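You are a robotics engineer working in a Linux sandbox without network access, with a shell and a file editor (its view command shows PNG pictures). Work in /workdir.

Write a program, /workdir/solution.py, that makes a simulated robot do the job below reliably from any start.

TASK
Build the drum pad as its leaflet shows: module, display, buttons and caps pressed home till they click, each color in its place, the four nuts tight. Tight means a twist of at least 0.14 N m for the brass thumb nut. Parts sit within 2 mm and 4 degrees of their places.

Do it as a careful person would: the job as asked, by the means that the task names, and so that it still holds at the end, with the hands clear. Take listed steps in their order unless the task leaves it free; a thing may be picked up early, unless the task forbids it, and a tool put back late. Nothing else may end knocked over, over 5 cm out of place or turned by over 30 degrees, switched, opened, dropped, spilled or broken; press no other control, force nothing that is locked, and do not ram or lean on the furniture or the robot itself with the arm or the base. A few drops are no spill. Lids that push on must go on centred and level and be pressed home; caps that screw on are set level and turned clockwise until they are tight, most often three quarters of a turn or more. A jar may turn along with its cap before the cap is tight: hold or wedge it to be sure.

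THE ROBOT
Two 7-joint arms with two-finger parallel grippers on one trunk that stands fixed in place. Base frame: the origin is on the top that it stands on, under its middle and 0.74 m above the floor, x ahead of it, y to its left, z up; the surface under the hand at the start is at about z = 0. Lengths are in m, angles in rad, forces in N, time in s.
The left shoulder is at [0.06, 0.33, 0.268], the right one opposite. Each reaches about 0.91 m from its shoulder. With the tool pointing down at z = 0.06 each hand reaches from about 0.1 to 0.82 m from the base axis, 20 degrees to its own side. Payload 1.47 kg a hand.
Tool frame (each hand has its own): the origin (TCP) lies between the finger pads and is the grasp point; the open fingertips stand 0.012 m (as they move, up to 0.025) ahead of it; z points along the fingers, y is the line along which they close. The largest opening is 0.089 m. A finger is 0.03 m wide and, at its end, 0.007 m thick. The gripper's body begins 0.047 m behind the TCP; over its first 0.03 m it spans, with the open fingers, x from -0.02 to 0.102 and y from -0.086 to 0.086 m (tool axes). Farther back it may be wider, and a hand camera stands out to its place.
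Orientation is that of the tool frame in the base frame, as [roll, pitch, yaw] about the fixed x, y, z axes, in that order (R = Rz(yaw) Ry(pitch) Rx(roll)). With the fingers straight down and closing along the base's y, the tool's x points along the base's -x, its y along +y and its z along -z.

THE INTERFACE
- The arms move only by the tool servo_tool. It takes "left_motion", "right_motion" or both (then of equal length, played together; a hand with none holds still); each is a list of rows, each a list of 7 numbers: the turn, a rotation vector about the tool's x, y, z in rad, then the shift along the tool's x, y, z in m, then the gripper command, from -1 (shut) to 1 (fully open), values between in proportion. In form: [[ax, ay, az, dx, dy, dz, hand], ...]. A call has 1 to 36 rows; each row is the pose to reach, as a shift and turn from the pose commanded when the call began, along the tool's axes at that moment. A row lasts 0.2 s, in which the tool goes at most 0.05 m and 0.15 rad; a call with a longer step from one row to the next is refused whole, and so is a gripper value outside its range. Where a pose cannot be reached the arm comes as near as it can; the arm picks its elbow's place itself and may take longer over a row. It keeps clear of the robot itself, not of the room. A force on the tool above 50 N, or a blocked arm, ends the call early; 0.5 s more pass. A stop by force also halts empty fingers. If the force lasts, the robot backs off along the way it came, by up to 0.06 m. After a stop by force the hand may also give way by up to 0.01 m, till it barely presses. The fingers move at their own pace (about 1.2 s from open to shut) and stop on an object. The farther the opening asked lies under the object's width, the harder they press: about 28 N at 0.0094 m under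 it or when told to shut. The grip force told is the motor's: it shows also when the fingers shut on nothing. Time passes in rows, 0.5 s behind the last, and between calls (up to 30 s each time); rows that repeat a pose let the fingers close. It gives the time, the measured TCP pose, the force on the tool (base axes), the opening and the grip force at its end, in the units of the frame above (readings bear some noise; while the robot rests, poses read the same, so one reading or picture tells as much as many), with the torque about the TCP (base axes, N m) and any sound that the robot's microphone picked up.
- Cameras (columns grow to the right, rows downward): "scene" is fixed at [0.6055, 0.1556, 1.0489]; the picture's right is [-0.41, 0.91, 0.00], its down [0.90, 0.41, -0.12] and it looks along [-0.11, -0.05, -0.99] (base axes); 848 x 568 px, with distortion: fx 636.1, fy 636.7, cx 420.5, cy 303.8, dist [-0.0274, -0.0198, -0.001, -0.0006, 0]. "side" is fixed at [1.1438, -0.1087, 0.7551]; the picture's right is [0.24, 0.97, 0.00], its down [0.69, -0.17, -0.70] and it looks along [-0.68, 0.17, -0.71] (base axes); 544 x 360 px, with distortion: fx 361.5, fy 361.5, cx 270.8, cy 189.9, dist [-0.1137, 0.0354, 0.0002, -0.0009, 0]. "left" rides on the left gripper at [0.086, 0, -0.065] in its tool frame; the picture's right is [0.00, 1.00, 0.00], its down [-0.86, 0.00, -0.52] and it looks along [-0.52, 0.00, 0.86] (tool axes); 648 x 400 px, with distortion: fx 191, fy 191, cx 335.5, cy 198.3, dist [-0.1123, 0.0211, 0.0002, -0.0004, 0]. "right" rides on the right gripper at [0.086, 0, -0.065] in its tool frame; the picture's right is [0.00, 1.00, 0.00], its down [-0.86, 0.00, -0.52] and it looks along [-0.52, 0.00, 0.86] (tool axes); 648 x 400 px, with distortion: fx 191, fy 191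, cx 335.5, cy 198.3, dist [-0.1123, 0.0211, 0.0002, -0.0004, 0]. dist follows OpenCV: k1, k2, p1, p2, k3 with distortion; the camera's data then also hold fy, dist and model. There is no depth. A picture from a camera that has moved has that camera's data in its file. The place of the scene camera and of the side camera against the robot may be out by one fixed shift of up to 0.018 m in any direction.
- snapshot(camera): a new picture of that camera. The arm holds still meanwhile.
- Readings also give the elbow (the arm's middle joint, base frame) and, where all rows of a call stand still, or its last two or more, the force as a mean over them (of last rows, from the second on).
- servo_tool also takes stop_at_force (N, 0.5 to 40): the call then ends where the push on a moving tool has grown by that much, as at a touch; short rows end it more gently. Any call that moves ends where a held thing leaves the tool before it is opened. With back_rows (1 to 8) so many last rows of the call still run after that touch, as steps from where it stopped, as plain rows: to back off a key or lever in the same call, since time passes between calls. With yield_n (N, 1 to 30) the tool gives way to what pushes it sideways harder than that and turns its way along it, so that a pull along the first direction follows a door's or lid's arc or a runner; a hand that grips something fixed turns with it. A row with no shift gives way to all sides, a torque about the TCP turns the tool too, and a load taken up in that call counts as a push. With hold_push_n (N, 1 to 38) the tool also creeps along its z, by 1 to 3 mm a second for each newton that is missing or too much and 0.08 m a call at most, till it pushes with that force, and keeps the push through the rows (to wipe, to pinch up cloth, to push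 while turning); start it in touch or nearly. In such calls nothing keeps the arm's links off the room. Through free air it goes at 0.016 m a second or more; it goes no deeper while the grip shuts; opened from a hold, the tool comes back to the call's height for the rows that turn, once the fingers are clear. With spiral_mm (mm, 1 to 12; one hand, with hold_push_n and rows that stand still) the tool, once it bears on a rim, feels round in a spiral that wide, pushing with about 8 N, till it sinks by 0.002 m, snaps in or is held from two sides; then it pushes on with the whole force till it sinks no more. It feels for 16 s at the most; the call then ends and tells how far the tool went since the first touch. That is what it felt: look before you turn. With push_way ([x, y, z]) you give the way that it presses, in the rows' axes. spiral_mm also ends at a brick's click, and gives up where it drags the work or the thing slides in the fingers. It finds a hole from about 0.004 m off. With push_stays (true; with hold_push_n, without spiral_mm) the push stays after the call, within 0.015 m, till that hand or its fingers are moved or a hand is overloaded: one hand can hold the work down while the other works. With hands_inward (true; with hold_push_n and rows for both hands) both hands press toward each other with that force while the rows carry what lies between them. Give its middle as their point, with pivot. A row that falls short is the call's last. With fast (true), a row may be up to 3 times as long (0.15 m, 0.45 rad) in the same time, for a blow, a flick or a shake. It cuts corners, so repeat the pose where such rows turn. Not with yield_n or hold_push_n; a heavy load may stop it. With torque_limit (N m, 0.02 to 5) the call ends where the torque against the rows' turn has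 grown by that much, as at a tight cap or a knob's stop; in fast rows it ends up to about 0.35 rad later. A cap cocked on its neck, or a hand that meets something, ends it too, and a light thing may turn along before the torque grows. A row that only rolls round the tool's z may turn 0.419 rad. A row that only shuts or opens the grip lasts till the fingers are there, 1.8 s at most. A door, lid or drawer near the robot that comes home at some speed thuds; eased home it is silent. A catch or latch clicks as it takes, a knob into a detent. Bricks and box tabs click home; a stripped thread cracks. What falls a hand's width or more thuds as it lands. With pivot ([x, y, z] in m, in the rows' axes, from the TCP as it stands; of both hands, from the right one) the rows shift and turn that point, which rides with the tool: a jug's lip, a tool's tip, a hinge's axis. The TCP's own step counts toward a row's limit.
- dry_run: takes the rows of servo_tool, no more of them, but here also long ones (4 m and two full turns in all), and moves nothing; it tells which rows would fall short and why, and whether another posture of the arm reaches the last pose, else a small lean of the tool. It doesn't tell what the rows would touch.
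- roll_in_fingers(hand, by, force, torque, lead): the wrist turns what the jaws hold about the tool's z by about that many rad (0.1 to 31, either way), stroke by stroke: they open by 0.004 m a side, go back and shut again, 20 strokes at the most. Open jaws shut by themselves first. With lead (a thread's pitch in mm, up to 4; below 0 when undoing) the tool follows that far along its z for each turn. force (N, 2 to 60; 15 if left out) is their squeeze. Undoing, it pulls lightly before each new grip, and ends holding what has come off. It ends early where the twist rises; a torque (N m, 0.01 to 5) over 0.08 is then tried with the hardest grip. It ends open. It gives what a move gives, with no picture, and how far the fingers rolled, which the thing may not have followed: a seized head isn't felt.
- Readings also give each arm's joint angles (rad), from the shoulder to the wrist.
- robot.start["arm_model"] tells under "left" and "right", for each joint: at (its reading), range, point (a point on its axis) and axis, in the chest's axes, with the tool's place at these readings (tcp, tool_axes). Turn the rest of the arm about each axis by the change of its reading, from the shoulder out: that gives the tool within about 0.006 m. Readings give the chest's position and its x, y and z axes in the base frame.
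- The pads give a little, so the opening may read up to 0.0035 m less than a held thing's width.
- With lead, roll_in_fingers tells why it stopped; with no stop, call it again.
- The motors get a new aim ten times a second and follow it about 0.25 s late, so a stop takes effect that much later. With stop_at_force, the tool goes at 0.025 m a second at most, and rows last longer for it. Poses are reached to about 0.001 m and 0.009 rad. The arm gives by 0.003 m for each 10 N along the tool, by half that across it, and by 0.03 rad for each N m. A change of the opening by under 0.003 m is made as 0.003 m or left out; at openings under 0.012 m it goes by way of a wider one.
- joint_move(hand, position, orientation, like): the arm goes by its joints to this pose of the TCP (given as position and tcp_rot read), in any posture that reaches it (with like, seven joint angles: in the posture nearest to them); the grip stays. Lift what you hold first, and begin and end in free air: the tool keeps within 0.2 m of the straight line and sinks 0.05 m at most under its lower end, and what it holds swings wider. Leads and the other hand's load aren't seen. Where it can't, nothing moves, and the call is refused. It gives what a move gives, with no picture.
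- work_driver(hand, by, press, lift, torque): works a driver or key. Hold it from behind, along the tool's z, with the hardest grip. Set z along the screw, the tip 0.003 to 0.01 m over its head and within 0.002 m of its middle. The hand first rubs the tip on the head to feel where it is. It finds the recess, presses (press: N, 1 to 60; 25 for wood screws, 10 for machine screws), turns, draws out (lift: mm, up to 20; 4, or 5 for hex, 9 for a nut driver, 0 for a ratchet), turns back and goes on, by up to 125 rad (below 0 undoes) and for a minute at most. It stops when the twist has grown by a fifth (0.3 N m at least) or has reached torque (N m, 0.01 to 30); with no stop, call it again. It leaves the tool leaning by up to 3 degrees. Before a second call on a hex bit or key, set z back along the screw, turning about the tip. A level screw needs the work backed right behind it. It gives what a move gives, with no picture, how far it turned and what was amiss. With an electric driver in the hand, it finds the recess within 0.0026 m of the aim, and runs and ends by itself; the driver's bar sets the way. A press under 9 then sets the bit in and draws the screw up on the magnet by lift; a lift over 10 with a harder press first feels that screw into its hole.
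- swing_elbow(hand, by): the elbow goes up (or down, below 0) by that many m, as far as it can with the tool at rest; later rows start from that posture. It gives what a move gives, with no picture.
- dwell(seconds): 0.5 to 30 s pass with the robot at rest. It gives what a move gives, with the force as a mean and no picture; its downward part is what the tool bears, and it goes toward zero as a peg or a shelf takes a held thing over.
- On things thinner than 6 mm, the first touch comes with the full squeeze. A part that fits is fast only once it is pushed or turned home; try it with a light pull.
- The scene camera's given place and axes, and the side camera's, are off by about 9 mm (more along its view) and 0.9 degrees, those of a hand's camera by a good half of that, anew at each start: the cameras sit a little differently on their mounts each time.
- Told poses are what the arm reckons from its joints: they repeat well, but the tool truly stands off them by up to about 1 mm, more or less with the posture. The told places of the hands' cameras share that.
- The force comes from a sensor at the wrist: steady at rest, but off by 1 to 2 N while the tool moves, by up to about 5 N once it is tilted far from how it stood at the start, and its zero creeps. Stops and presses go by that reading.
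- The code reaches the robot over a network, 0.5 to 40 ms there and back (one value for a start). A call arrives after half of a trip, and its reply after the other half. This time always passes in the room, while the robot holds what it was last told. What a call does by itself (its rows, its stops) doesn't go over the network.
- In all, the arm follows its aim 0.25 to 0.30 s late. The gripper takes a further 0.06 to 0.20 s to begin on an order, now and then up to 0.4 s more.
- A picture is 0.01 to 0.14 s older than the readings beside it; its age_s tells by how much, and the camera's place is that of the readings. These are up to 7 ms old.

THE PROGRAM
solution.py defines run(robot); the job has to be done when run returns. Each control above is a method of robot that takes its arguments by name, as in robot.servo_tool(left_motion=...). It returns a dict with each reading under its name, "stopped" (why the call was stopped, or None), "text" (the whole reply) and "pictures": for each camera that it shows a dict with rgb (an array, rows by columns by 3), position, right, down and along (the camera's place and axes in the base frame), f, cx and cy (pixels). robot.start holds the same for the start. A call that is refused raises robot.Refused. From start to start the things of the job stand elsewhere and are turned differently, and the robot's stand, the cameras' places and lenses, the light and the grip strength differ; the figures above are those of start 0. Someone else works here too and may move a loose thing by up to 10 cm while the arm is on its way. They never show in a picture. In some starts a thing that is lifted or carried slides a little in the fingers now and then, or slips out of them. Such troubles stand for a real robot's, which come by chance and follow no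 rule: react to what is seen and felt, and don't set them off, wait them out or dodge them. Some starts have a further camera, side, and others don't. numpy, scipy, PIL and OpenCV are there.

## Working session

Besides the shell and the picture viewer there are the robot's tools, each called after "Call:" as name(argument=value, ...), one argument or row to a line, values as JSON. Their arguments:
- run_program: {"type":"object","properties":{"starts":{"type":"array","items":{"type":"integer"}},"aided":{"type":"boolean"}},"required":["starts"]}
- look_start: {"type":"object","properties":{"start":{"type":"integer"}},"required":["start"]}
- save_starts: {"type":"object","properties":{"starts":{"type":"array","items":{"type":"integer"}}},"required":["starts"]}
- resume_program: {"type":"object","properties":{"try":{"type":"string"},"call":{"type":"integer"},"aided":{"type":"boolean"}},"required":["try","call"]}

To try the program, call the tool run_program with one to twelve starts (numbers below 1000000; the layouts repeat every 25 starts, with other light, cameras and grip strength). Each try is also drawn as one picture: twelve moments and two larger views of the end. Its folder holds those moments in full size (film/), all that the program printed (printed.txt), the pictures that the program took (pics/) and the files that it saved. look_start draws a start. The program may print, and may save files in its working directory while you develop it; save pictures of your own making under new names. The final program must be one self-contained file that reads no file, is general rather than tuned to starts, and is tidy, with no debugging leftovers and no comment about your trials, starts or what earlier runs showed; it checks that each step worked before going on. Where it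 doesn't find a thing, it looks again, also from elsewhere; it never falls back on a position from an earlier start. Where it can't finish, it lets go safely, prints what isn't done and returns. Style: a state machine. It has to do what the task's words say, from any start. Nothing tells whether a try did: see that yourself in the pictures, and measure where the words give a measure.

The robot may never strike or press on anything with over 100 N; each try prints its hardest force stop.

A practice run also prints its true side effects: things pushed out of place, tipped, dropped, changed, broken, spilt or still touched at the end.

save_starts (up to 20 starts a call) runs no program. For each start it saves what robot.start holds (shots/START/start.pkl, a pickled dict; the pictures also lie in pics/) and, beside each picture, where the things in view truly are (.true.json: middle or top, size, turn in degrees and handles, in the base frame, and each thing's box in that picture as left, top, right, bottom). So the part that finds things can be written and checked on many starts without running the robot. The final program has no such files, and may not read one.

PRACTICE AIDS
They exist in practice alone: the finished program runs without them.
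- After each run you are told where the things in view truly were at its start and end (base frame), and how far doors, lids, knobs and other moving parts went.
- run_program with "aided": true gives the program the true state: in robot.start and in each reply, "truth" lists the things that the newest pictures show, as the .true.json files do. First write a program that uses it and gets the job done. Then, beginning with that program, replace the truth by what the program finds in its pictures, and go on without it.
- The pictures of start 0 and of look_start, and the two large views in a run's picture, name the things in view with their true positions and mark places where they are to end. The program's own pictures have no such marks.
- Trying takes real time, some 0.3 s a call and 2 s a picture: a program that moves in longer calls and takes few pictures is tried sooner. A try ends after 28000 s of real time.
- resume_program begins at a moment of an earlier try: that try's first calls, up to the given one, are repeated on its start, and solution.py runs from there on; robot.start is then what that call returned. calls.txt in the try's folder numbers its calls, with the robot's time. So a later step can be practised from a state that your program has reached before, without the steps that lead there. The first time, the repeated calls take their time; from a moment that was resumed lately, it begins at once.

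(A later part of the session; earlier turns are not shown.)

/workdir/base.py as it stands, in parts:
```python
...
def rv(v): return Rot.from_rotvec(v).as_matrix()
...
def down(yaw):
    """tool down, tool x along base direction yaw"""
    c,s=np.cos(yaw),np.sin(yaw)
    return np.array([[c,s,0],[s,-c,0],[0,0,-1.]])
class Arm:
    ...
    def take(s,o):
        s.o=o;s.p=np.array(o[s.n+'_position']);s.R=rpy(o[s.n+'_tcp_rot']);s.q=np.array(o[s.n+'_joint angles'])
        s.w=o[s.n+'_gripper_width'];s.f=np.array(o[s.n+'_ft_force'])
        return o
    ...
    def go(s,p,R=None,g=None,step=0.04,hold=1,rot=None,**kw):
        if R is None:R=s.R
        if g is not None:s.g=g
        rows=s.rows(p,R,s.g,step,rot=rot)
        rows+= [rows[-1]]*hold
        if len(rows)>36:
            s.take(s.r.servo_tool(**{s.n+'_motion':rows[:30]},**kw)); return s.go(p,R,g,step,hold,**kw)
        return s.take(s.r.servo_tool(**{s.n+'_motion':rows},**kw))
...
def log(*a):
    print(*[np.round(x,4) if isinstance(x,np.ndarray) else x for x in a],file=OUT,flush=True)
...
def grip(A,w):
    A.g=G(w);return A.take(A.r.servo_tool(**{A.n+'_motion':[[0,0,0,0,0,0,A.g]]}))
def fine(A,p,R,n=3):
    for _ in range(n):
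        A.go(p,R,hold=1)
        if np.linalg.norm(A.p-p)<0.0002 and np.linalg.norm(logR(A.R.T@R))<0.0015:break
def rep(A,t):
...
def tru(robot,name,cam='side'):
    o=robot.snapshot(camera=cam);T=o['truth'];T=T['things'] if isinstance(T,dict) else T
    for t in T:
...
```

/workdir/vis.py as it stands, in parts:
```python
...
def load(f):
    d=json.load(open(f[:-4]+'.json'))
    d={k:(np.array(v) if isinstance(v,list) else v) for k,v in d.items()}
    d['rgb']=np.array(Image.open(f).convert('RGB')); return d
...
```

```bash
cd /workdir; cat src/a_geometry.py src/b_kit.py
```

```text
"""Builds the drum pad kit in the order of its leaflet.

The hand cameras are calibrated on the kit itself. Every part is found by fitting its shape to
the pictures, stood upright if it lies, taken from above and fitted to its seat under force
control. A state machine (class Job) drives the work and checks each step before the next.
"""
import itertools

import cv2
import numpy as np
from scipy import ndimage
from scipy.spatial.transform import Rotation

# ------------------------------------------------------------------------------------------------
# Geometry
# ------------------------------------------------------------------------------------------------

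MM = 0.001
DEG = np.pi / 180
UP = np.array([0.0, 0.0, 1.0])
FLIP = np.diag([1.0, -1.0, -1.0])


def turn(vector):
    return cv2.Rodrigues(np.asarray(vector, float))[0]


def turn_vector(matrix):
    return Rotation.from_matrix(matrix).as_rotvec()


def unit(vector):
    return vector / (np.linalg.norm(vector, axis=-1, keepdims=True) + 1e-12)


def wrap(angle):
    return (angle + np.pi) % (2 * np.pi) - np.pi


def heading(vector):
    return float(np.arctan2(vector[1], vector[0]))


def level(angle):
    return np.array([np.cos(angle), np.sin(angle), 0.0])


def apart(a, b):
    """Level distance between two points."""
    return float(np.hypot(a[0] - b[0], a[1] - b[1]))


def pointing(yaw, lean=0.0, roll=0.0):
    """Tool axes with the fingers down, the camera's side toward yaw and raised by lean."""
    return turn(UP * yaw) @ FLIP @ turn([0, lean, 0]) @ turn([roll, 0, 0])


def pointing_angles(axes):
    yaw, pitch, roll = Rotation.from_matrix(axes @ FLIP).as_euler("ZYX")
    return np.array([yaw, -pitch, roll])


class Pose:
    """A place p and axes R. Called with points in its own frame, it gives them in the parent's."""

    def __init__(self, p=(0, 0, 0), R=np.eye(3)):
        self.p, self.R = np.array(p, float), np.array(R, float)

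    @staticmethod
    def flat(p, yaw):
        return Pose(p, turn(UP * yaw))

    def __call__(self, points):
        return np.asarray(points, float) @ self.R.T + self.p

    def __mul__(self, other):
        return Pose(self(other.p), self.R @ other.R)

    def local(self, points):
        return (np.asarray(points, float) - self.p) @ self.R

    def inverse(self):
        return Pose(-self.p @ self.R, self.R.T)

    def shifted(self, by):
        return Pose(self.p + by, self.R)

    def raised(self, by):
        return self.shifted(UP * by)

    def at_height(self, z):
        return self.raised(z - self.p[2])

    def nudged(self, step):
        """Shifted by step[:3] and turned about its origin by step[3:], in the parent's axes."""
        return Pose(self.p + step[:3], turn(step[3:]) @ self.R)

    @property
    def yaw(self):
        return heading(self.R[:, 0])

    @property
    def axis(self):
        return self.R[:, 2]

    @property
    def tilt(self):
        return float(np.arccos(np.clip(self.R[2, 2], -1, 1)))


def ring(u, v, z, radius, count):
    """Samples of a level circle given in mm: rows of a point (m) and the tangent there."""
    a = (np.arange(count) + 0.5) * 2 * np.pi / count
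    points = np.c_[u + radius * np.cos(a), v + radius * np.sin(a), np.full(count, z)]
    return np.c_[points * MM, -np.sin(a), np.cos(a), np.zeros(count)]


def line(start, end, count):
    """Samples of a straight edge given in mm, in the form of ring()."""
    start, end = np.array(start, float), np.array(end, float)
    share = (np.arange(count)[:, None] + 1) / (count + 1)
    return np.c_[(start + share * (end - start)) * MM, np.tile(unit(end - start), (count, 1))]


def frame(u, v, z, width, depth, across, along):
    """Samples of a level rectangle given in mm, in the form of ring()."""
    corners = [(u + i * width / 2, v + j * depth / 2, z)
               for i, j in ((-1, -1), (1, -1), (1, 1), (-1, 1))]
    return np.vstack([line(corners[k], corners[(k + 1) % 4], (across, along)[k % 2])
                      for k in range(4)])


def placed(edges, pose):
    return np.c_[pose(edges[:, :3]), edges[:, 3:] @ pose.R.T]


def box_points(low, high, spacing):
    """Points on the faces of a box."""
    ticks = [np.linspace(a, b, max(2, int(np.ceil(abs(b - a) / spacing)) + 1))
             for a, b in zip(low, high)]
    grid = np.stack(np.meshgrid(*ticks, indexing="ij"), -1).reshape(-1, 3)
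    return grid[(np.isclose(grid, low) | np.isclose(grid, high)).any(1)]


def least_squares(residuals, count, firmness, noise, rounds=4):
    """Robust Gauss-Newton from zero. firmness(x) gives further residuals, which are trusted."""
    x = np.zeros(count)
    for _ in range(rounds):
        r, prior = residuals(x), firmness(x)
        steps = x + 1e-5 * np.eye(count)
        slope = np.stack([residuals(s) - r for s in steps], 1) / 1e-5
        hold = np.stack([firmness(s) - prior for s in steps], 1) / 1e-5
        weight = 1 / (1 + (r / noise) ** 2)
        normal = slope.T @ (slope * weight[:, None]) + hold.T @ hold + 1e-3 * np.eye(count)
        x = x - np.linalg.solve(normal, slope.T @ (r * weight) + hold.T @ prior)
    return x


# ------------------------------------------------------------------------------------------------
# The kit. Its frames have u to the right and v upward in the leaflet's view from above.
# ------------------------------------------------------------------------------------------------

MAT = 9 * MM
BUTTON_HOLES = [(u, v) for v in (-8, -50) for u in (-72, -24, 24, 72)]
SHAFTS = [(u, 52) for u in (-72, -38, 38, 72)]
STUDS = [(-100, -72), (100, 72), (100, -72), (-100, 72)]
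PINS = [(-48, -29), (48, -29), (78, 19)]


def is_purple(rgb):
    r, g, b = np.moveaxis(rgb, -1, 0)
    return ((b > 1.25 * g + 6) & (r > 1.05 * g + 3) & (b > r)).astype(np.float32)


def is_green(rgb):
    r, g, b = np.moveaxis(rgb, -1, 0)
    return ((g > 1.25 * r + 4) & (g > 1.1 * b + 4)).astype(np.float32)


def is_charcoal(rgb):
    r, g, b = np.moveaxis(rgb, -1, 0)
    return ((np.ptp(rgb, axis=-1) < 0.3 * g + 6) & (g < 135)).astype(np.float32)


class Panel:
    """One of the three large things. Its origin is the middle of its top, which rests at rest."""

    def __init__(self, size, rest, tint, face, edges):
        self.size, self.rest, self.tint = np.array(size) * MM, rest * MM, tint
        self.face, self.edges = np.vstack(face)[:, :3], np.vstack(edges)


PANELS = {
    "case": Panel(
        (220, 164), 49, is_purple, [frame(0, 0, 0, 195, 140, 6, 5)],
        [frame(0, 0, 0, 219.7, 163.6, 18, 14), frame(0, 0, 0, 212.1, 156, 14, 10),
         frame(0, 0, -30.6, 148.9, 99.4, 14, 10)]
        + [ring(u, v, -28, 4.6, 8) for u, v in PINS]),
    "board": Panel(
        (180, 132), 25, is_green, [frame(0, 0, 0, 165, 70, 6, 3), frame(0, -10, 0, 90, 40, 3, 1)],
        [frame(0, 0, 0, 179.4, 131.4, 16, 12)]
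        + [frame(u + side, v, 0, 6.6, 10.6, 1, 2) for u, v in BUTTON_HOLES for side in (-5, 5)]
        + [ring(u, v, 0, 2.5, 6) for u, v in PINS]),
    "plate": Panel(
        (220, 164), 27, is_charcoal, [frame(0, 0, 0, 195, 150, 6, 5), frame(0, 0, 0, 100, 55, 4, 0)],
        [frame(0, 0, 0, 219.6, 163.6, 16, 12), ring(0, 52, 0, 16.6, 20)]
        + [ring(u, v, 0, 12.1, 14) for u, v in BUTTON_HOLES]
        + [ring(u, v, 0, 4.7, 6) for u, v in SHAFTS]),
}


# ------------------------------------------------------------------------------------------------
# The hand
# ------------------------------------------------------------------------------------------------

FULL_OPENING = 0.089
PAD = 15 * MM
MOUNT = Pose((0.0863, 0, -0.065), np.array([[0, 1, 0], [-0.85574, 0, -0.5174],
                                            [-0.5174, 0, 0.85574]]).T)
MOUNT_SPREAD = np.array([0.004, 0.004, 0.004, 0.01, 0.01, 0.01])
FINGERTIPS = np.vstack([edge for side in (-1, 1) for edge in (
    line((15, side * 46, 10.8), (15, side * 51.3, 10.8), 2),
    line((15, side * 51.6, 10), (15, side * 51.6, -5), 4),
    line((10, side * 44.35, 10.3), (-15, side * 44.35, 10.3), 4),
    line((-15, side * 44.35, 8), (-15, side * 44.35, -15), 4))])


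def tip_lead(opening):
    """How far the fingertips stand ahead of the TCP."""
    return float(np.interp(opening / MM, [0, 20, 30, 45, 60, 75, 89],
                           [24.4, 25.4, 25.1, 23.5, 21, 17.3, 12.5])) * MM


def hand_boxes(opening):
    """The hand as boxes in the tool frame: pads, fingers, links, palm, camera, body and wrist."""
    inner, tip = opening / 2 / MM, tip_lead(opening) / MM
    halves = [((-15, inner, tip - 19), (15, inner + 6.5, tip)),
              ((-16, inner, tip - 40), (16, inner + 12, tip - 19)),
              ((-18, inner, -47), (18, inner + 34, tip - 44))]
    boxes = [((x0, side * y0, z0), (x1, side * y1, z1))
             for (x0, y0, z0), (x1, y1, z1) in halves for side in (-1, 1)]
    boxes += [((-21, -66 - inner / 2, -80), (21, 66 + inner / 2, -47)),
              ((66, -22, -95), (103, 22, -47)),
              ((-38, -60, -150), (38, 60, -80))]
    return np.array(boxes) * MM
```

```bash
cd /workdir; cat src/c_view.py; cat base.py
```

```text
# ------------------------------------------------------------------------------------------------
# Pictures
# ------------------------------------------------------------------------------------------------

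class View:
    """A picture with its camera. A hand camera's place follows from the tool's and its mount."""

    def __init__(self, picture, arm=None):
        self.rgb = np.asarray(picture["rgb"], np.float32)
        self.focus = np.array([picture["f"], picture.get("fy", picture["f"])])
        self.middle = np.array([picture["cx"], picture["cy"]])
        self.lens = np.array(picture.get("dist", np.zeros(5)), float)
        self.told = Pose(picture["position"],
                         np.stack([picture[k] for k in ("right", "down", "along")], 1))
        self.arm, self.tool = arm, arm.pose if arm else None
        self.opening = arm.opening if arm else None
        self.clear = np.ones(self.rgb.shape[:2], np.uint8)
        if arm:
            for low, high in hand_boxes(arm.opening)[:7]:
                corners = self.project(self.tool(box_points(low, high, 0.02)))
                cv2.fillConvexPoly(self.clear, cv2.convexHull(corners.astype(np.int32)), 0)
        self.clear = cv2.erode(self.clear, np.ones((5, 5)), borderValue=0)

    @property
    def camera(self):
        return self.tool * self.arm.mount if self.arm else self.told

    def project(self, points, camera=None):
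        local = (camera or self.camera).local(points)
        flat = local[..., :2] / np.maximum(local[..., 2:], 1e-3)
        flat = flat / np.maximum(np.linalg.norm(flat, axis=-1, keepdims=True) / 3, 1)
        return self._distort(flat) * self.focus + self.middle

    def _distort(self, flat):
        k1, k2, p1, p2, k3 = self.lens
        x, y = flat[..., 0], flat[..., 1]
        r2 = x * x + y * y
        gain = 1 + r2 * (k1 + r2 * (k2 + r2 * k3))
        return np.stack([x * gain + 2 * p1 * x * y + p2 * (r2 + 2 * x * x),
                         y * gain + 2 * p2 * x * y + p1 * (r2 + 2 * y * y)], -1)

    def sample(self, pixels, layer=None):
        """Values of the picture, or of a layer of its size, at pixels of any shape."""
        layer = self.rgb if layer is None else layer
        flat = np.asarray(pixels, np.float32).reshape(-1, 2)
        padded = np.resize(flat, (len(flat) // 512 + 1, 512, 2))
        values = cv2.remap(layer, padded, None, cv2.INTER_LINEAR)
        values = values.reshape(-1, *layer.shape[2:])[:len(flat)]
        return values.reshape(np.shape(pixels)[:-1] + layer.shape[2:])

    def sees(self, points):
        """Whether points lie in the useful part of the picture and not behind the hand."""
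        ahead = unit(self.camera.local(points))[..., 2] > 0.52
        return ahead & (self.sample(self.project(points), self.clear) > 0)

    def trace(self, edges, reach, masked=True):
        """For edge samples, the nearby picture edge: its pixel, the normal, whether it's found."""
        points = edges[:, :3]
        pixels = self.project(points)
        along = unit(self.project(points + edges[:, 3:] * 1e-4) - pixels)
        normal = along[:, ::-1] * [1, -1]
        steps = np.arange(-reach - 1, reach + 1.01, 0.5)
        comb = pixels[:, None] + steps[:, None] * normal[:, None]
        profile = sum(self.sample(comb + k * along[:, None]) for k in (-1, 0, 1)) / 3
        slope = np.linalg.norm(profile[:, 2:] - profile[:, :-2], axis=2)
        steps = steps[2:-2]
        before, here, after = slope[:, :-2], slope[:, 1:-1], slope[:, 2:]
        merit = here * (here >= before) * (here >= after) * np.exp(-0.5 * (steps / reach) ** 2)
        best = (np.arange(len(points)), merit.argmax(1))
        bend = np.minimum(before[best] - 2 * here[best] + after[best], -1e-3)
        offset = steps[best[1]] + np.clip(0.25 * (before[best] - after[best]) / bend, -0.5, 0.5)
        found = (merit[best] > 3.5) & (self.sees(points) | (not masked))
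        return pixels + offset[:, None] * normal, normal, found


def ground_grid(centre, half, cell, z):
    """Points of a level square grid; x grows with the columns and y with the rows."""
    ticks = np.arange(-int(half / cell), int(half / cell) + 1) * cell
    x, y = np.meshgrid(centre[0] + ticks, centre[1] + ticks)
    return np.stack([x, y, np.full_like(x, z)], -1)


def edge_field(view, grid):
    """Edges of the picture laid onto a grid, as cosine and sine of twice their direction."""
    top = view.sample(view.project(grid))
    top = np.log(cv2.GaussianBlur(top, (0, 0), 0.7) + 25)
    dx, dy = (cv2.Sobel(top, -1, *order, scale=1 / 8) for order in ((1, 0), (0, 1)))
    field = np.stack([(dy * dy - dx * dx).sum(2), -2 * (dx * dy).sum(2)], -1)
    field /= np.linalg.norm(field, axis=2, keepdims=True) + 0.05 ** 2
    seen = cv2.erode(view.sees(grid).astype(np.uint8), np.ones((3, 3)))
    return cv2.GaussianBlur(field * seen[..., None], (0, 0), 0.7)


def search_panel(panel, view, centre, radius, yaws, cell):
    """The level pose within radius of centre, at one of yaws, that suits the picture best."""
    margin = int(np.hypot(*panel.size) / 2 / cell) + 2
    half = (int(radius / cell) + margin + 0.5) * cell
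    layers = [(edge_field(view, ground_grid(centre, half, cell, panel.rest + z)),
               panel.edges[np.isclose(panel.edges[:, 2], z)]) for z in np.unique(panel.edges[:, 2])]
    grid = ground_grid(centre, half, cell, panel.rest)
    tint = np.where(view.sees(grid), panel.tint(view.sample(view.project(grid))), 0.3)
    size = len(grid) - 2 * margin

    def gathered(layer, points, pose):
        cells = np.round(pose(points)[:, :2] / cell).astype(int) + margin
        return (layer[row:row + size, column:column + size] for column, row in cells)

    best, best_score = None, -np.inf
    for yaw in yaws:
        pose = Pose.flat((0, 0, 0), yaw)
        score = 0
        for field, edges in layers:
            double = 2 * (np.arctan2(edges[:, 4], edges[:, 3]) + yaw)
            ways = np.c_[np.cos(double), np.sin(double)].astype(np.float32)
            for patch, way in zip(gathered(field, edges[:, :3], pose), ways):
                score = score + patch[..., 0] * way[0] + patch[..., 1] * way[1]
        share = sum(gathered(tint, panel.face, pose)) / len(panel.face)
        score = score / len(panel.edges) * (0.2 + share)
        row, column = np.unravel_index(score.argmax(), score.shape)
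        if score[row, column] > best_score:
            best, best_score = Pose.flat(grid[row + margin, column + margin], yaw), score.max()
    return best


def edge_misfit(view, points, traced, camera=None):
    pixels, normal, found = traced
    return ((view.project(points, camera) - pixels) * normal).sum(1)[found]


LEVEL = np.array([0.02, 0.02, 1e-5, 1e-5, 1e-5, 0.2])
LOOSE = np.array([0.02, 0.02, 0.005, 0.05, 0.05, 0.2])


def fit_edges(edges, pose, views, freedom=LEVEL, reaches=(4, 2.5, 1.5, 1.5)):
    """Fits a pose to the pictures' edges. Gives it and the share of seen edges that agree."""
    start = pose
    for reach in reaches:
        traced = [view.trace(placed(edges, pose), reach) for view in views]
        moved = np.r_[pose.p - start.p, turn_vector(pose.R @ start.R.T)]

        def residuals(step):
            points = pose.nudged(step)(edges[:, :3])
            return np.concatenate([edge_misfit(v, points, t) for v, t in zip(views, traced)])

        step = least_squares(residuals, 6, lambda s: (moved + s) / freedom, 0.2 + reach / 5, 3)
        agree = (np.abs(residuals(step)) < 0.8).sum()
        pose = pose.nudged(step)
    seen = sum(view.sees(pose(edges[:, :3])).sum() for view in views)
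    return pose, agree / max(seen, 0.25 * len(edges))


def calibrate(arm, views, panels):
    """Refines the mount of a hand's camera together with the poses of the panels that it saw."""
    names = list(panels)
    for reach in (7, 5, 3, 2, 1.5, 1.5):
        pairs = [(view, k, view.trace(placed(PANELS[name].edges, panels[name]), reach))
                 for view in views for k, name in enumerate(names)]
        pairs = [pair for pair in pairs if pair[2][2].sum() > 20]
        tips = [(view, view.trace(placed(FINGERTIPS, view.tool), reach, False)) for view in views]
        off = np.r_[arm.mount.p - MOUNT.p, turn_vector(arm.mount.R @ MOUNT.R.T)]

        def unpack(x):
            return arm.mount.nudged(x[:6]), [
                panels[name].nudged(np.r_[step[:2], 0, 0, 0, step[2]])
                for name, step in zip(names, x[6:].reshape(-1, 3))]

        def residuals(x):
            mount, poses = unpack(x)
            points = [pose(PANELS[name].edges[:, :3]) for name, pose in zip(names, poses)]
            return np.concatenate(
                [edge_misfit(v, points[k], t, v.tool * mount) for v, k, t in pairs]
                + [edge_misfit(v, v.tool(FINGERTIPS[:, :3]), t, v.tool * mount) for v, t in tips])

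        x = least_squares(residuals, 6 + 3 * len(names),
                          lambda x: (off + x[:6]) / MOUNT_SPREAD, 0.2 + reach / 5, 3)
        misfit = np.median(np.abs(residuals(x)))
        arm.mount, poses = unpack(x)
        panels = dict(zip(names, poses))
    return panels, misfit


import numpy as np, cv2, pickle
from scipy.spatial.transform import Rotation as Rot

def rpy(v): return Rot.from_euler('xyz', v).as_matrix()
def rv(v): return Rot.from_rotvec(v).as_matrix()
def logR(R): return Rot.from_matrix(R).as_rotvec()
def down(yaw):
    """tool down, tool x along base direction yaw"""
    c,s=np.cos(yaw),np.sin(yaw)
    return np.array([[c,s,0],[s,-c,0],[0,0,-1.]])
class Arm:
    def __init__(s,robot,name):
        s.r=robot;s.n=name;s.g=1.0;s.take(robot.start)
    def take(s,o):
        s.o=o;s.p=np.array(o[s.n+'_position']);s.R=rpy(o[s.n+'_tcp_rot']);s.q=np.array(o[s.n+'_joint angles'])
        s.w=o[s.n+'_gripper_width'];s.f=np.array(o[s.n+'_ft_force'])
        return o
    def rows(s,p,R,g,step=0.04,astep=0.14,rot=None):
        d=s.R.T@(np.array(p)-s.p); w=logR(s.R.T@R) if rot is None else np.array(rot)
        n=max(1,int(np.ceil(max(np.linalg.norm(d)/step,np.linalg.norm(w)/astep))))
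        return [[*map(float,w*k/n),*map(float,d*k/n),float(g)] for k in range(1,n+1)]
    def go(s,p,R=None,g=None,step=0.04,hold=1,rot=None,**kw):
        if R is None:R=s.R
        if g is not None:s.g=g
        rows=s.rows(p,R,s.g,step,rot=rot)
        rows+= [rows[-1]]*hold
        if len(rows)>36:
            s.take(s.r.servo_tool(**{s.n+'_motion':rows[:30]},**kw)); return s.go(p,R,g,step,hold,**kw)
        return s.take(s.r.servo_tool(**{s.n+'_motion':rows},**kw))
    def jm(s,p,R,like=None):
        kw={} if like is None else {'like':list(like)}
        return s.take(s.r.joint_move(hand=s.n,position=list(map(float,p)),orientation=list(map(float,Rot.from_matrix(R).as_euler('xyz'))),**kw))
OUT=open('out.txt','w')
def log(*a):
    print(*[np.round(x,4) if isinstance(x,np.ndarray) else x for x in a],file=OUT,flush=True)
def extra(o):
    return {k[:30]:str(v)[:(45 if k=='stopped' and 'as much as was asked' in v else 400)] for k,v in o.items() if not k.startswith(('left_','right_','chest','left joints','right joints','stopped in')) and k not in('text','pictures','truth','clock') and v is not None}
def tipz(w): return float(np.interp(w,[0,.022,.045,.067,.089],[.0244,.0254,.0235,.0195,.0125]))
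def G(w): return float(np.clip(w/0.089*2-1,-1,1))
def grip(A,w):
    A.g=G(w);return A.take(A.r.servo_tool(**{A.n+'_motion':[[0,0,0,0,0,0,A.g]]}))
def fine(A,p,R,n=3):
    for _ in range(n):
        A.go(p,R,hold=1)
        if np.linalg.norm(A.p-p)<0.0002 and np.linalg.norm(logR(A.R.T@R))<0.0015:break
def rep(A,t):
    o=A.o;log(t,o['clock'],A.p,np.round(logR(A.R@down(np.arctan2(A.R[1,0],A.R[0,0])).T),3),'yaw',round(np.degrees(np.arctan2(A.R[1,0],A.R[0,0])),2),'w',A.w,'F',A.f,o[A.n+'_ft_torque'],extra(o))
def tru(robot,name,cam='side'):
    o=robot.snapshot(camera=cam);T=o['truth'];T=T['things'] if isinstance(T,dict) else T
    for t in T:
        if name in t['name'] and (t['centre'][2]>0.04 or name not in('nut','button')): log('  truth',t['name'],t['centre'],t['yaw'],t['tilt'],t['foot_top_z'])
```

```bash
cd /workdir; cat vis.py truth.py; ls shots/1 shots/1/pics runs; python -c "
import pickle
s=pickle.load(open('shots/1/start.pkl','rb'))
print(s.keys()); print(s['arm_model']); print(s['text'][:3000])"
```

```text
import numpy as np, cv2, json, glob, sys
from PIL import Image
def load(f):
    d=json.load(open(f[:-4]+'.json'))
    d={k:(np.array(v) if isinstance(v,list) else v) for k,v in d.items()}
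    d['rgb']=np.array(Image.open(f).convert('RGB')); return d
def proj(c,P):
    P=np.asarray(P,float)-c['position']
    x=P@c['right'];y=P@c['down'];z=P@c['along']
    z=np.where(z>1e-3,z,1e-3);x=x/z;y=y/z
    k1,k2,p1,p2,k3=c['dist'];r2=x*x+y*y;k=1+k1*r2+k2*r2*r2
    return np.stack([c['f']*(x*k+2*p1*x*y+p2*(r2+2*x*x))+c['cx'],c['fy']*(y*k+p1*(r2+2*y*y)+2*p2*x*y)+c['cy']],-1)
def ray(c,uv):
    uv=np.asarray(uv,float);xd=(uv[...,0]-c['cx'])/c['f'];yd=(uv[...,1]-c['cy'])/c['fy']
    k1,k2,p1,p2,k3=c['dist'];x,y=xd,yd
    for _ in range(30):
        r2=x*x+y*y;k=1+k1*r2+k2*r2*r2
        x,y=(xd-2*p1*x*y-p2*(r2+2*x*x))/k,(yd-p1*(r2+2*y*y)-2*p2*x*y)/k
    return x[...,None]*c['right']+y[...,None]*c['down']+c['along']
def onz(c,uv,z):
    d=ray(c,uv);return c['position']+d*((z-c['position'][2])/d[...,2])[...,None]
def plane(c,o,ex,ey,w,h,res):
    """image of plane: centre o, columns along ex, rows along ey"""
    u=(np.arange(int(w/res))-int(w/res)/2+.5)*res;v=(np.arange(int(h/res))-int(h/res)/2+.5)*res
    P=np.array(o)+u[None,:,None]*np.array(ex)+v[:,None,None]*np.array(ey)
    m=proj(c,P).astype(np.float32)
    return cv2.remap(c['rgb'],m[...,0],m[...,1],cv2.INTER_CUBIC)
def sheet(ims,cols,out,scale=1,labels=None):
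    ims=[np.array(Image.open(i).convert('RGB')) if isinstance(i,str) else i for i in ims]
    ims=[cv2.resize(i,None,fx=scale,fy=scale,interpolation=cv2.INTER_CUBIC if scale>1 else cv2.INTER_AREA) if scale!=1 else i for i in ims]
    h=max(i.shape[0] for i in ims);w=max(i.shape[1] for i in ims);rows=-(-len(ims)//cols)
    W=np.zeros((rows*h,cols*w,3),np.uint8)
    for k,i in enumerate(ims):
        if i.ndim==2:i=np.dstack([i]*3)
        W[k//cols*h:k//cols*h+i.shape[0],k%cols*w:k%cols*w+i.shape[1]]=i
        if labels: cv2.putText(W,str(labels[k]),(k%cols*w+3,k//cols*h+14),0,0.5,(255,0,255),1)
    Image.fromarray(W).save(out)
import json,glob,pickle,numpy as np
def things(s):
    out=[]
    for f in sorted(glob.glob(f'shots/{s}/pics/*.true.json')):
        for t in json.load(open(f))['things']:
            if not any(t['name']==o['name'] and t['centre']==o['centre'] for o in out): out.append(t)
    return out
runs:
003_start1
004_start1
005_start1
006_start1
007_start1
008_start1
009_start1
010_start1

shots/1:
pics
start.pkl

shots/1/pics:
000_left.json
000_left.png
000_left.true.json
000_right.json
000_right.png
000_right.true.json
000_scene.json
000_scene.png
000_scene.true.json
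000_side.json
000_side.png
000_side.true.json
dict_keys(['stopped', 'text', 'clock', 'left_position', 'left_tcp_rot', 'left_ft_force', 'left_ft_torque', 'left_gripper_width', 'left_finger_force', 'left_joint angles', 'left_elbow', 'right_position', 'right_tcp_rot', 'right_ft_force', 'right_ft_torque', 'right_gripper_width', 'right_finger_force', 'right_joint angles', 'right_elbow', 'chest position', 'chest axes', 'pictures', 'arm_model'])
{'left': {'at': [1.34094, -0.52814, -1.03009, 2.17695, -0.46862, 1.28753, -2.62201], 'range': [[-3.05433, 3.05433], [-2.02458, 2.05949], [-3.05433, 3.05433], [-0.05236, 3.15905], [-3.05433, 3.05433], [-1.65806, 3.10669], [-3.05433, 3.05433]], 'point': [[0.06, 0.33, 0.0], [0.06, 0.33, 0.0], [0.0264, 0.4737, 0.2531], [0.0755, 0.4613, 0.2667], [0.3954, 0.3194, 0.2377], [0.3954, 0.3194, 0.2377], [0.4616, 0.2819, 0.1407]], 'axis': [[0.0, 0.0, -1.0], [0.9737, 0.2278, 0.0], [0.1148, -0.4906, -0.8638], [0.3325, 0.8383, -0.432], [-0.8347, 0.4748, 0.279], [0.495, 0.8689, 0.002], [-0.0014, -0.0014, 1.0]], 'slides': [False, False, False, False, False, False, False], 'tcp': [0.4618, 0.2821, -0.0091], 'tool_axes': [[-1.0, -0.0019, -0.0014], [-0.0019, 1.0, 0.0014], [0.0014, 0.0014, -1.0]]}, 'right': {'at': [0.83776, -0.33161, -0.19251, 2.01778, -0.06213, 1.44862, -2.47802], 'range': [[-3.05433, 3.05433], [-2.02458, 2.05949], [-3.05433, 3.05433], [-0.05236, 3.15905], [-3.05433, 3.05433], [-1.65806, 3.10669], [-3.05433, 3.05433]], 'point': [[0.06, -0.33, 0.0], [0.06, -0.33, 0.0], [-0.0038, -0.4009, 0.2771], [0.0362, -0.3714, 0.2938], [0.3145, -0.1602, 0.3294], [0.3145, -0.1602, 0.3294], [0.3745, -0.1133, 0.2325]], 'axis': [[0.0, 0.0, 1.0], [-0.7432, 0.6691, 0.0], [-0.2178, -0.2419, 0.9455], [-0.6084, 0.7912, 0.0623], [0.7823, 0.6111, -0.1204], [-0.6155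, 0.7881, 0.0006], [0.0008, 0.0014, -1.0]], 'slides': [False, False, False, False, False, False, False], 'tcp': [0.3746, -0.1131, 0.0827], 'tool_axes': [[-1.0, 0.0005, -0.0008], [0.0005, 1.0, 0.0014], [0.0008, 0.0014, -1.0]]}}
clock: 0.0
left_position: [0.462, 0.2819, 0.2588]
left_tcp_rot: [3.14, 0.002, -3.14]
left_ft_force: [0.0, 0.0, -0.2]
left_ft_torque: [0.0, 0.01, 0.0]
left_gripper_width: 0.0887
left_finger_force: 0.0
left_joint angles: [1.34, -0.529, -1.03, 2.176, -0.469, 1.288, -2.621]
left_elbow: [0.0757, 0.4611, 0.535]
right_position: [0.3746, -0.1131, 0.3507]
right_tcp_rot: [3.14, 0.0, 3.141]
right_ft_force: [0.0, 0.0, 0.1]
right_ft_torque: [0.0, 0.0, 0.0]
right_gripper_width: 0.0887
right_finger_force: 0.0
right_joint angles: [0.838, -0.332, -0.192, 2.018, -0.063, 1.449, -2.478]
right_elbow: [0.036, -0.3709, 0.562]
chest position: [-0.0001, -0.0003, 0.2679]
chest axes: [[1.0, -0.0002, 0.0], [0.0002, 1.0, 0.0], [0.0, 0.0, 1.0]]
```

View /workdir/start0/pics/000_scene.png

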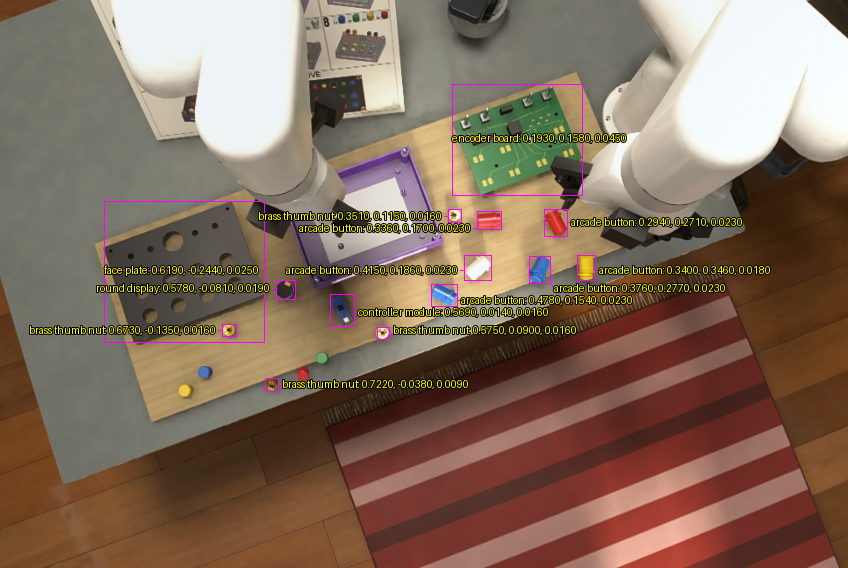

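```bash
cd /workdir; cat e1.py; cat runs/010_start1/out.txt | cut -c1-330; tail -30 runs/010_start1/calls.txt | cut -c1-220; ls runs/010_start1 runs/010_start1/*/ | head -80
```

```text
def run(robot):
    L=Arm(robot,'left');R=Arm(robot,'right');R.g=-1
    K=lambda u,v,z:np.array([.4853-v,-.0099+u,z])
    a=np.radians(25);Y=down(0)@rv([0,a,0])
    t=np.array([.4926,-.0097,0.0505+0.026])
    fine(R,t+[0,0,.02],Y);rep(R,'above')
    R.go(t-[0,0,.003],Y,step=0.002,stop_at_force=4);rep(R,'plate down');tru(robot,'plate')
    grip(R,0.030);R.go(R.p+[0,0,.05]);tru(robot,'plate');robot.snapshot(camera='right')
    # nut
    grip(R,0.034);c=np.array([.597,-.030,0.0125+tipz(0.02)]);Y=down(0)
    R.go(c+[0,0,.07],Y);R.go(c+[-0.02,0,.03],Y);robot.snapshot(camera='right');R.go(c+[0,0,.02],Y);fine(R,c,Y);grip(R,0);rep(R,'nut');R.go(c+[0,0,.07]);robot.snapshot(camera='right');tru(robot,'nut')
    t=K(.1,-.072,c[2]+0.064-0.009);R.go(t+[0,0,.015],Y);fine(R,t+[0,0,.003],Y);robot.snapshot(camera='right')
    R.go(t-[0,0,.012],Y,step=0.002,stop_at_force=3);rep(R,'nut touch');tru(robot,'nut')
    for k in range(4):
        R.take(robot.roll_in_fingers(hand='right',by=20,lead=0.8,torque=0.2));rep(R,'roll');log(R.o['text'][:R.o['text'].find('clock')],R.o['text'][-300:]);tru(robot,'nut')
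        if R.o['stopped']:break
    R.g=G(R.w);R.go(R.p+[0,0,.04]);robot.snapshot(camera='right')
    # cap
    grip(R,0.032);c=np.array([.6525,-.2835,0.016+tipz(0.02)]);Y=down(np.pi/2)
    R.go(c+[0,0,.08],Y);R.go(c+[0,-0.02,.03],Y);robot.snapshot(camera='right');R.go(c+[0,0,.02],Y);fine(R,c,Y);grip(R,0);rep(R,'cap');R.go(c+[0,0,.08]);robot.snapshot(camera='right')
    t=K(-.072,.052,c[2]+0.067-0.009);R.go(t+[0,0,.015],Y);fine(R,t+[0,0,.002],Y);robot.snapshot(camera='right')
    R.take(robot.servo_tool(right_motion=[[0,0,0,0,0,0,-1]]*3,hold_push_n=30,spiral_mm=3));rep(R,'cap spiral')
    grip(R,0.026);R.go(R.p+[0,0,.04]);robot.snapshot(camera='right');R.go([.35,-.4,.25])
    # button
    grip(L,0.042);c=np.array([.58,.305,0.0345+tipz(0.03)]);Y=down(0)
    L.go(c+[0,0,.05],Y);fine(L,c,Y);grip(L,0);rep(L,'button');L.go(c+[0,0,.08]);robot.snapshot(camera='left')
    t=K(-.024,-.05,c[2]+0.053-0.009);L.go(t+[0,0,.03],Y);fine(L,t+[0,0,.003],Y);robot.snapshot(camera='left')
    L.go(t-[0,0,.025],Y,step=0.003,stop_at_force=4);rep(L,'button touch');tru(robot,'button')
    L.take(robot.servo_tool(left_motion=[[0,0,0,0,0,0,-1]]*3,hold_push_n=30,spiral_mm=3));rep(L,'button spiral');tru(robot,'button')
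    grip(L,0.036);L.go(L.p+[0,0,.04]);robot.snapshot(camera='left')
above 187.2 [ 0.4927 -0.0095  0.0965] [-0.003 -0.435 -0.001] yaw 0.11 w 0.0236 F [ 0.   0.3 -1.4] [-0.02, -0.02, -0.02] {}
plate down 190.3 [ 0.4927 -0.0093  0.076 ] [ 0.005 -0.436  0.001] yaw -0.11 w 0.0236 F [-0.9  0.2  0.8] [0.0, 0.02, -0.04] {'stopped': 'stopped in row 13 (right hand): the force on '}
  truth face plate [0.486, -0.01, 0.051] 90.0 0 [0.049, 0.053]
  truth face plate [0.486, -0.01, 0.051] 90.0 0 [0.049, 0.053]
nut 202.2 [ 0.5971 -0.0298  0.0378] [0.004 0.    0.   ] yaw 0.0 w 0.0184 F [ 0.2  0.2 -0.1] [-0.01, 0.02, 0.01] {}
  truth brass thumb nut [0.597, -0.031, 0.086] -113.0 0 [0.079, 0.093]
nut touch 209.7 [0.5575 0.0901 0.0863] [ 0.     0.005 -0.   ] yaw 0.23 w 0.0184 F [0.1 0.3 0.4] [-0.05, -0.01, -0.01] {'stopped': 'stopped in row 7 (right hand): the force on t'}
  truth brass thumb nut [0.557, 0.09, 0.064] -113.0 0 [0.058, 0.071]
roll 271.4 [0.5546 0.0914 0.0835] [ 0.01  -0.001  0.   ] yaw -140.32 w 0.0287 F [ 0.3 -0.1 -0.2] [0.02, 0.03, 0.01] {'the right upper arm leant on s': '', 'fingers rolled': '18.151', 'strokes': '7'}
 0.1
right_joint angles: [-1.726, -1.286, 1.77, 1.283, 1.251, 1.466, 2.625]
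right_elbow: [0.155, -0.057, 0.34]
the right upper arm leant on something, up to 9 N
chest position: [-0.0001, -0.0003, 0.2679]
chest axes: [[1.0, 0.0, 0.0], [0.0, 1.0, 0.0], [0.0, 0.0, 1.0]]
fingers rolled: 18.151
strokes: 7
  truth brass thumb nut [0.555, 0.091, 0.062] -73.0 0 [0.055, 0.068]
roll 330.8 [0.5545 0.0918 0.081 ] [ 0.002 -0.005 -0.   ] yaw -140.37 w 0.0287 F [-0.2  0.3 -0.6] [-0.04, -0.03, 0.01] {'fingers rolled': '15.708', 'strokes': '6'}
 right_gripper_width: 0.0287
right_finger_force: 0.2
right_joint angles: [-1.723, -1.295, 1.766, 1.281, 1.25, 1.463, 2.632]
right_elbow: [0.154, -0.056, 0.3381]
chest position: [-0.0001, -0.0003, 0.2679]
chest axes: [[1.0, 0.0, 0.0], [0.0, 1.0, 0.0], [0.0, 0.0, 1.0]]
fingers rolled: 15.708
strokes: 6
  truth brass thumb nut [0.555, 0.091, 0.06] 107.0 0 [0.053, 0.066]
roll 365.8 [0.5537 0.0927 0.0802] [ 0.003 -0.004  0.   ] yaw 26.59 w 0.0287 F [ 0.   0.  -0.4] [-0.01, -0.02, 0.0] {'stopped': 'the twist at the wrist rose to the torque asked for', 'fingers rolled': '4.328', 'strokes': '4'}
 int angles: [-1.77, -1.143, 1.984, 1.297, 1.033, 1.323, -0.23]
right_elbow: [0.1609, -0.07, 0.3702]
chest position: [-0.0001, -0.0003, 0.2679]
chest axes: [[1.0, 0.0, 0.0], [0.0, 1.0, 0.0], [0.0, 0.0, 1.0]]
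fingers rolled: 4.328
strokes: 4
stopped: the twist at the wrist rose to the torque asked for
  truth brass thumb nut [0.554, 0.092, 0.06] -132.0 0 [0.053, 0.066]
cap 377.1 [ 0.6525 -0.2833  0.0414] [ 0.004 -0.004 -0.   ] yaw 90.13 w 0.0184 F [ 0.1  0.  -0.3] [-0.01, 0.0, 0.0] {}
cap spiral 386.2 [ 0.4335 -0.0817  0.0885] [0.    0.002 0.   ] yaw 89.78 w 0.0184 F [-1.2  0.1  2.1] [-0.05, 0.04, 0.01] {'stopped': 'stopped in row 3 (right hand): it sank and bears again, or is held from two sides; the commanded pose is now the measured one', 'the right tool went since the ': '[-0.0001, -0.0005, -0.0095]'}
button 398.8 [0.5802 0.3047 0.0595] [-0.004 -0.    -0.   ] yaw 0.29 w 0.0287 F [0.7 0.  0. ] [-0.02, 0.07, 0.0] {}
button touch 406.7 [ 0.5347 -0.0334  0.1025] [ 0.002  0.003 -0.   ] yaw 0.11 w 0.0287 F [-0.1  0.1  1.6] [0.02, 0.05, -0.01] {'stopped': 'stopped in row 4 (left hand): the force on th'}
  truth arcade button [0.535, -0.033, 0.071] 90.0 1 [0.052, 0.091]
button spiral 414.0 [ 0.5333 -0.0322  0.078 ] [ 0.002 -0.    -0.   ] yaw -0.4 w 0.0287 F [0.1 0.4 1.4] [0.04, -0.09, 0.0] {'stopped': 'stopped in row 3 (left hand): it sank and bears again, or is held from two sides; the commanded pose is now the measured one', 'the left tool went since the f': '[-0.002, 0.0014, -0.0244]'}
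  truth arcade button [0.534, -0.032, 0.047] 90.0 3 [0.027, 0.067]
191 380.8 s servo_tool
192 381.7 s servo_tool
193 382.6 s servo_tool
194 383.6 s servo_tool
195 383.6 s snapshot
196 386.2 s servo_tool
197 387.2 s servo_tool
198 388.1 s servo_tool
199 388.1 s snapshot
200 390.8 s servo_tool
201 392.1 s servo_tool
202 394.5 s servo_tool
203 395.7 s servo_tool
204 396.6 s servo_tool
205 397.5 s servo_tool
206 398.8 s servo_tool
207 400.0 s servo_tool
208 400.0 s snapshot
209 402.5 s servo_tool
210 403.6 s servo_tool
211 404.5 s servo_tool
212 405.5 s servo_tool
213 405.5 s snapshot
214 406.7 s servo_tool
215 406.7 s snapshot
216 414.0 s servo_tool
217 414.1 s snapshot
218 415.5 s servo_tool
219 416.6 s servo_tool
220 416.6 s snapshot
runs/010_start1:
calls.txt
film
film.png
out.txt
pics
printed.txt
solution.py

runs/010_start1/film/:
00_139s.png
01_149s.png
02_157s.png
03_174s.png
04_184s.png
05_196s.png
06_206s.png
07_271s.png
08_331s.png
09_386s.png
10_407s.png
11_417s.png

runs/010_start1/pics/:
172_side.json
172_side.png
177_side.json
177_side.png
180_side.json
180_side.png
181_right.json
181_right.png
186_right.json
186_right.png
193_right.json
193_right.png
194_side.json
194_side.png
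200_right.json
200_right.png
202_side.json
202_side.png
205_side.json
205_side.png
208_side.json
208_side.png
211_side.json
211_side.png
213_right.json
213_right.png
217_right.json
217_right.png
224_right.json
224_right.png
229_right.json
229_right.png
234_right.json
234_right.png
243_left.json
243_left.png
248_left.json
248_left.png
251_side.json
251_side.png
253_side.json
253_side.png
256_left.json
256_left.png
```

```bash
cd /workdir; cat > e1.py <<'EOF'
def press(robot,A,x,y,ztop,name):
    Y=down(0)
    A.go([x,y,ztop+0.0244+0.02],Y);fine(A,np.array([x,y,ztop+0.0244+0.005]),Y)
    A.go([x,y,ztop+0.0244-0.01],Y,step=0.002,stop_at_force=3);rep(A,name+' touch')
    z0=A.p[2]
    for k in range(22):
        A.take(robot.servo_tool(left_motion=[[0,0,0,0,0,0.0008,-1]]*2));rep(A,name)
        if A.o['stopped'] or A.f[2]>43:break
    A.go([x,y,ztop+0.06],Y)
def run(robot):
    L=Arm(robot,'left');R=Arm(robot,'right')
    L.go(L.p+[0,0,.01],g=0);grip(L,0)
    press(robot,L,0.534,-0.032,0.066,'button');tru(robot,'button');robot.snapshot(camera='left')
    press(robot,L,0.4335,-0.082,0.074,'cap');robot.snapshot(camera='left')
    grip(L,0.089)
    L.go([0.47,-0.06,0.11]);robot.snapshot(camera='left')
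    L.go([0.52,-0.06,0.11],down(0)@rv([0,0.5,0]));robot.snapshot(camera='left')
    for by in (0.05,0.2):
        L.take(robot.swing_elbow(hand='left',by=by));rep(L,'swing');log(L.q,L.o['left_elbow'])
    log(R.q,R.o['right_elbow'])
    R.take(robot.swing_elbow(hand='right',by=0.3));rep(R,'swing');log(R.q,R.o['right_elbow'])
EOF
cat base.py e1.py > solution.py
```

```text
(no output)
```

Call:
resume_program(
  try="010_start1",
  call=220,
  aided=true,
)

```text
start 1: the program ran to its end; ended at 480 s after 69 calls; force stops 0; side effects: none; picture: runs/011_start1/film.png
truly, at the start (base frame, m): encoder board middle [0.448, 0.275, 0.045], turned 90.0 degrees; face plate middle [0.465, -0.31, 0.025], turned 90.0 degrees; controller module middle [0.592, -0.224, 0.016], turned 166.0 degrees; round display middle [0.653, 0.244, 0.019], turned 85.0 degrees; brass thumb nut middle [0.564, -0.149, 0.016], turned -66.0 degrees; brass thumb nut middle [0.597, -0.03, 0.016], turned -107.0 degrees; brass thumb nut middle [0.616, 0.046, 0.016], turned -165.0 degrees; brass thumb nut middle [0.607, -0.087, 0.016], turned -76.0 degrees; arcade button middle [0.685, 0.043, 0.018], turned 24.0 degrees; arcade button middle [0.645, 0.305, 0.028], turned 90.0 degrees; arcade button middle [0.58, 0.365, 0.028], turned 90.0 degrees; arcade button middle [0.573, 0.23, 0.022], turned -174.0 degrees; arcade button middle [0.635, 0.359, 0.023], turned 132.0 degrees; arcade button middle [0.58, 0.305, 0.028], turned 90.0 degrees; arcade button middle [0.69, -0.014, 0.017], turned 18.0 degrees; arcade button middle [0.502, 0.157, 0.023], turned 88.0 degrees
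truly, at the end (base frame, m): encoder board middle [0.484, -0.01, 0.045], turned 91.0 degrees; face plate middle [0.484, -0.01, 0.051], turned 91.0 degrees; controller module middle [0.466, -0.064, 0.032], turned 91.0 degrees; round display middle [0.432, -0.01, 0.041], turned 91.0 degrees; brass thumb nut middle [0.565, -0.15, 0.016], turned -66.0 degrees; brass thumb nut middle [0.555, 0.091, 0.06], turned -131.0 degrees; brass thumb nut middle [0.617, 0.045, 0.016], turned -165.0 degrees; brass thumb nut middle [0.608, -0.088, 0.016], turned -76.0 degrees; arcade button middle [0.687, 0.04, 0.018], turned -2.0 degrees; arcade button middle [0.646, 0.304, 0.028], turned 90.0 degrees; arcade button middle [0.581, 0.364, 0.028], turned 90.0 degrees; arcade button middle [0.574, 0.229, 0.023], turned -174.0 degrees; arcade button middle [0.636, 0.358, 0.023], turned 132.0 degrees; arcade button middle [0.534, -0.033, 0.045], turned 90.0 degrees; arcade button middle [0.69, -0.015, 0.017], turned 8.0 degrees; arcade button middle [0.503, 0.157, 0.023], turned 88.0 degrees
```

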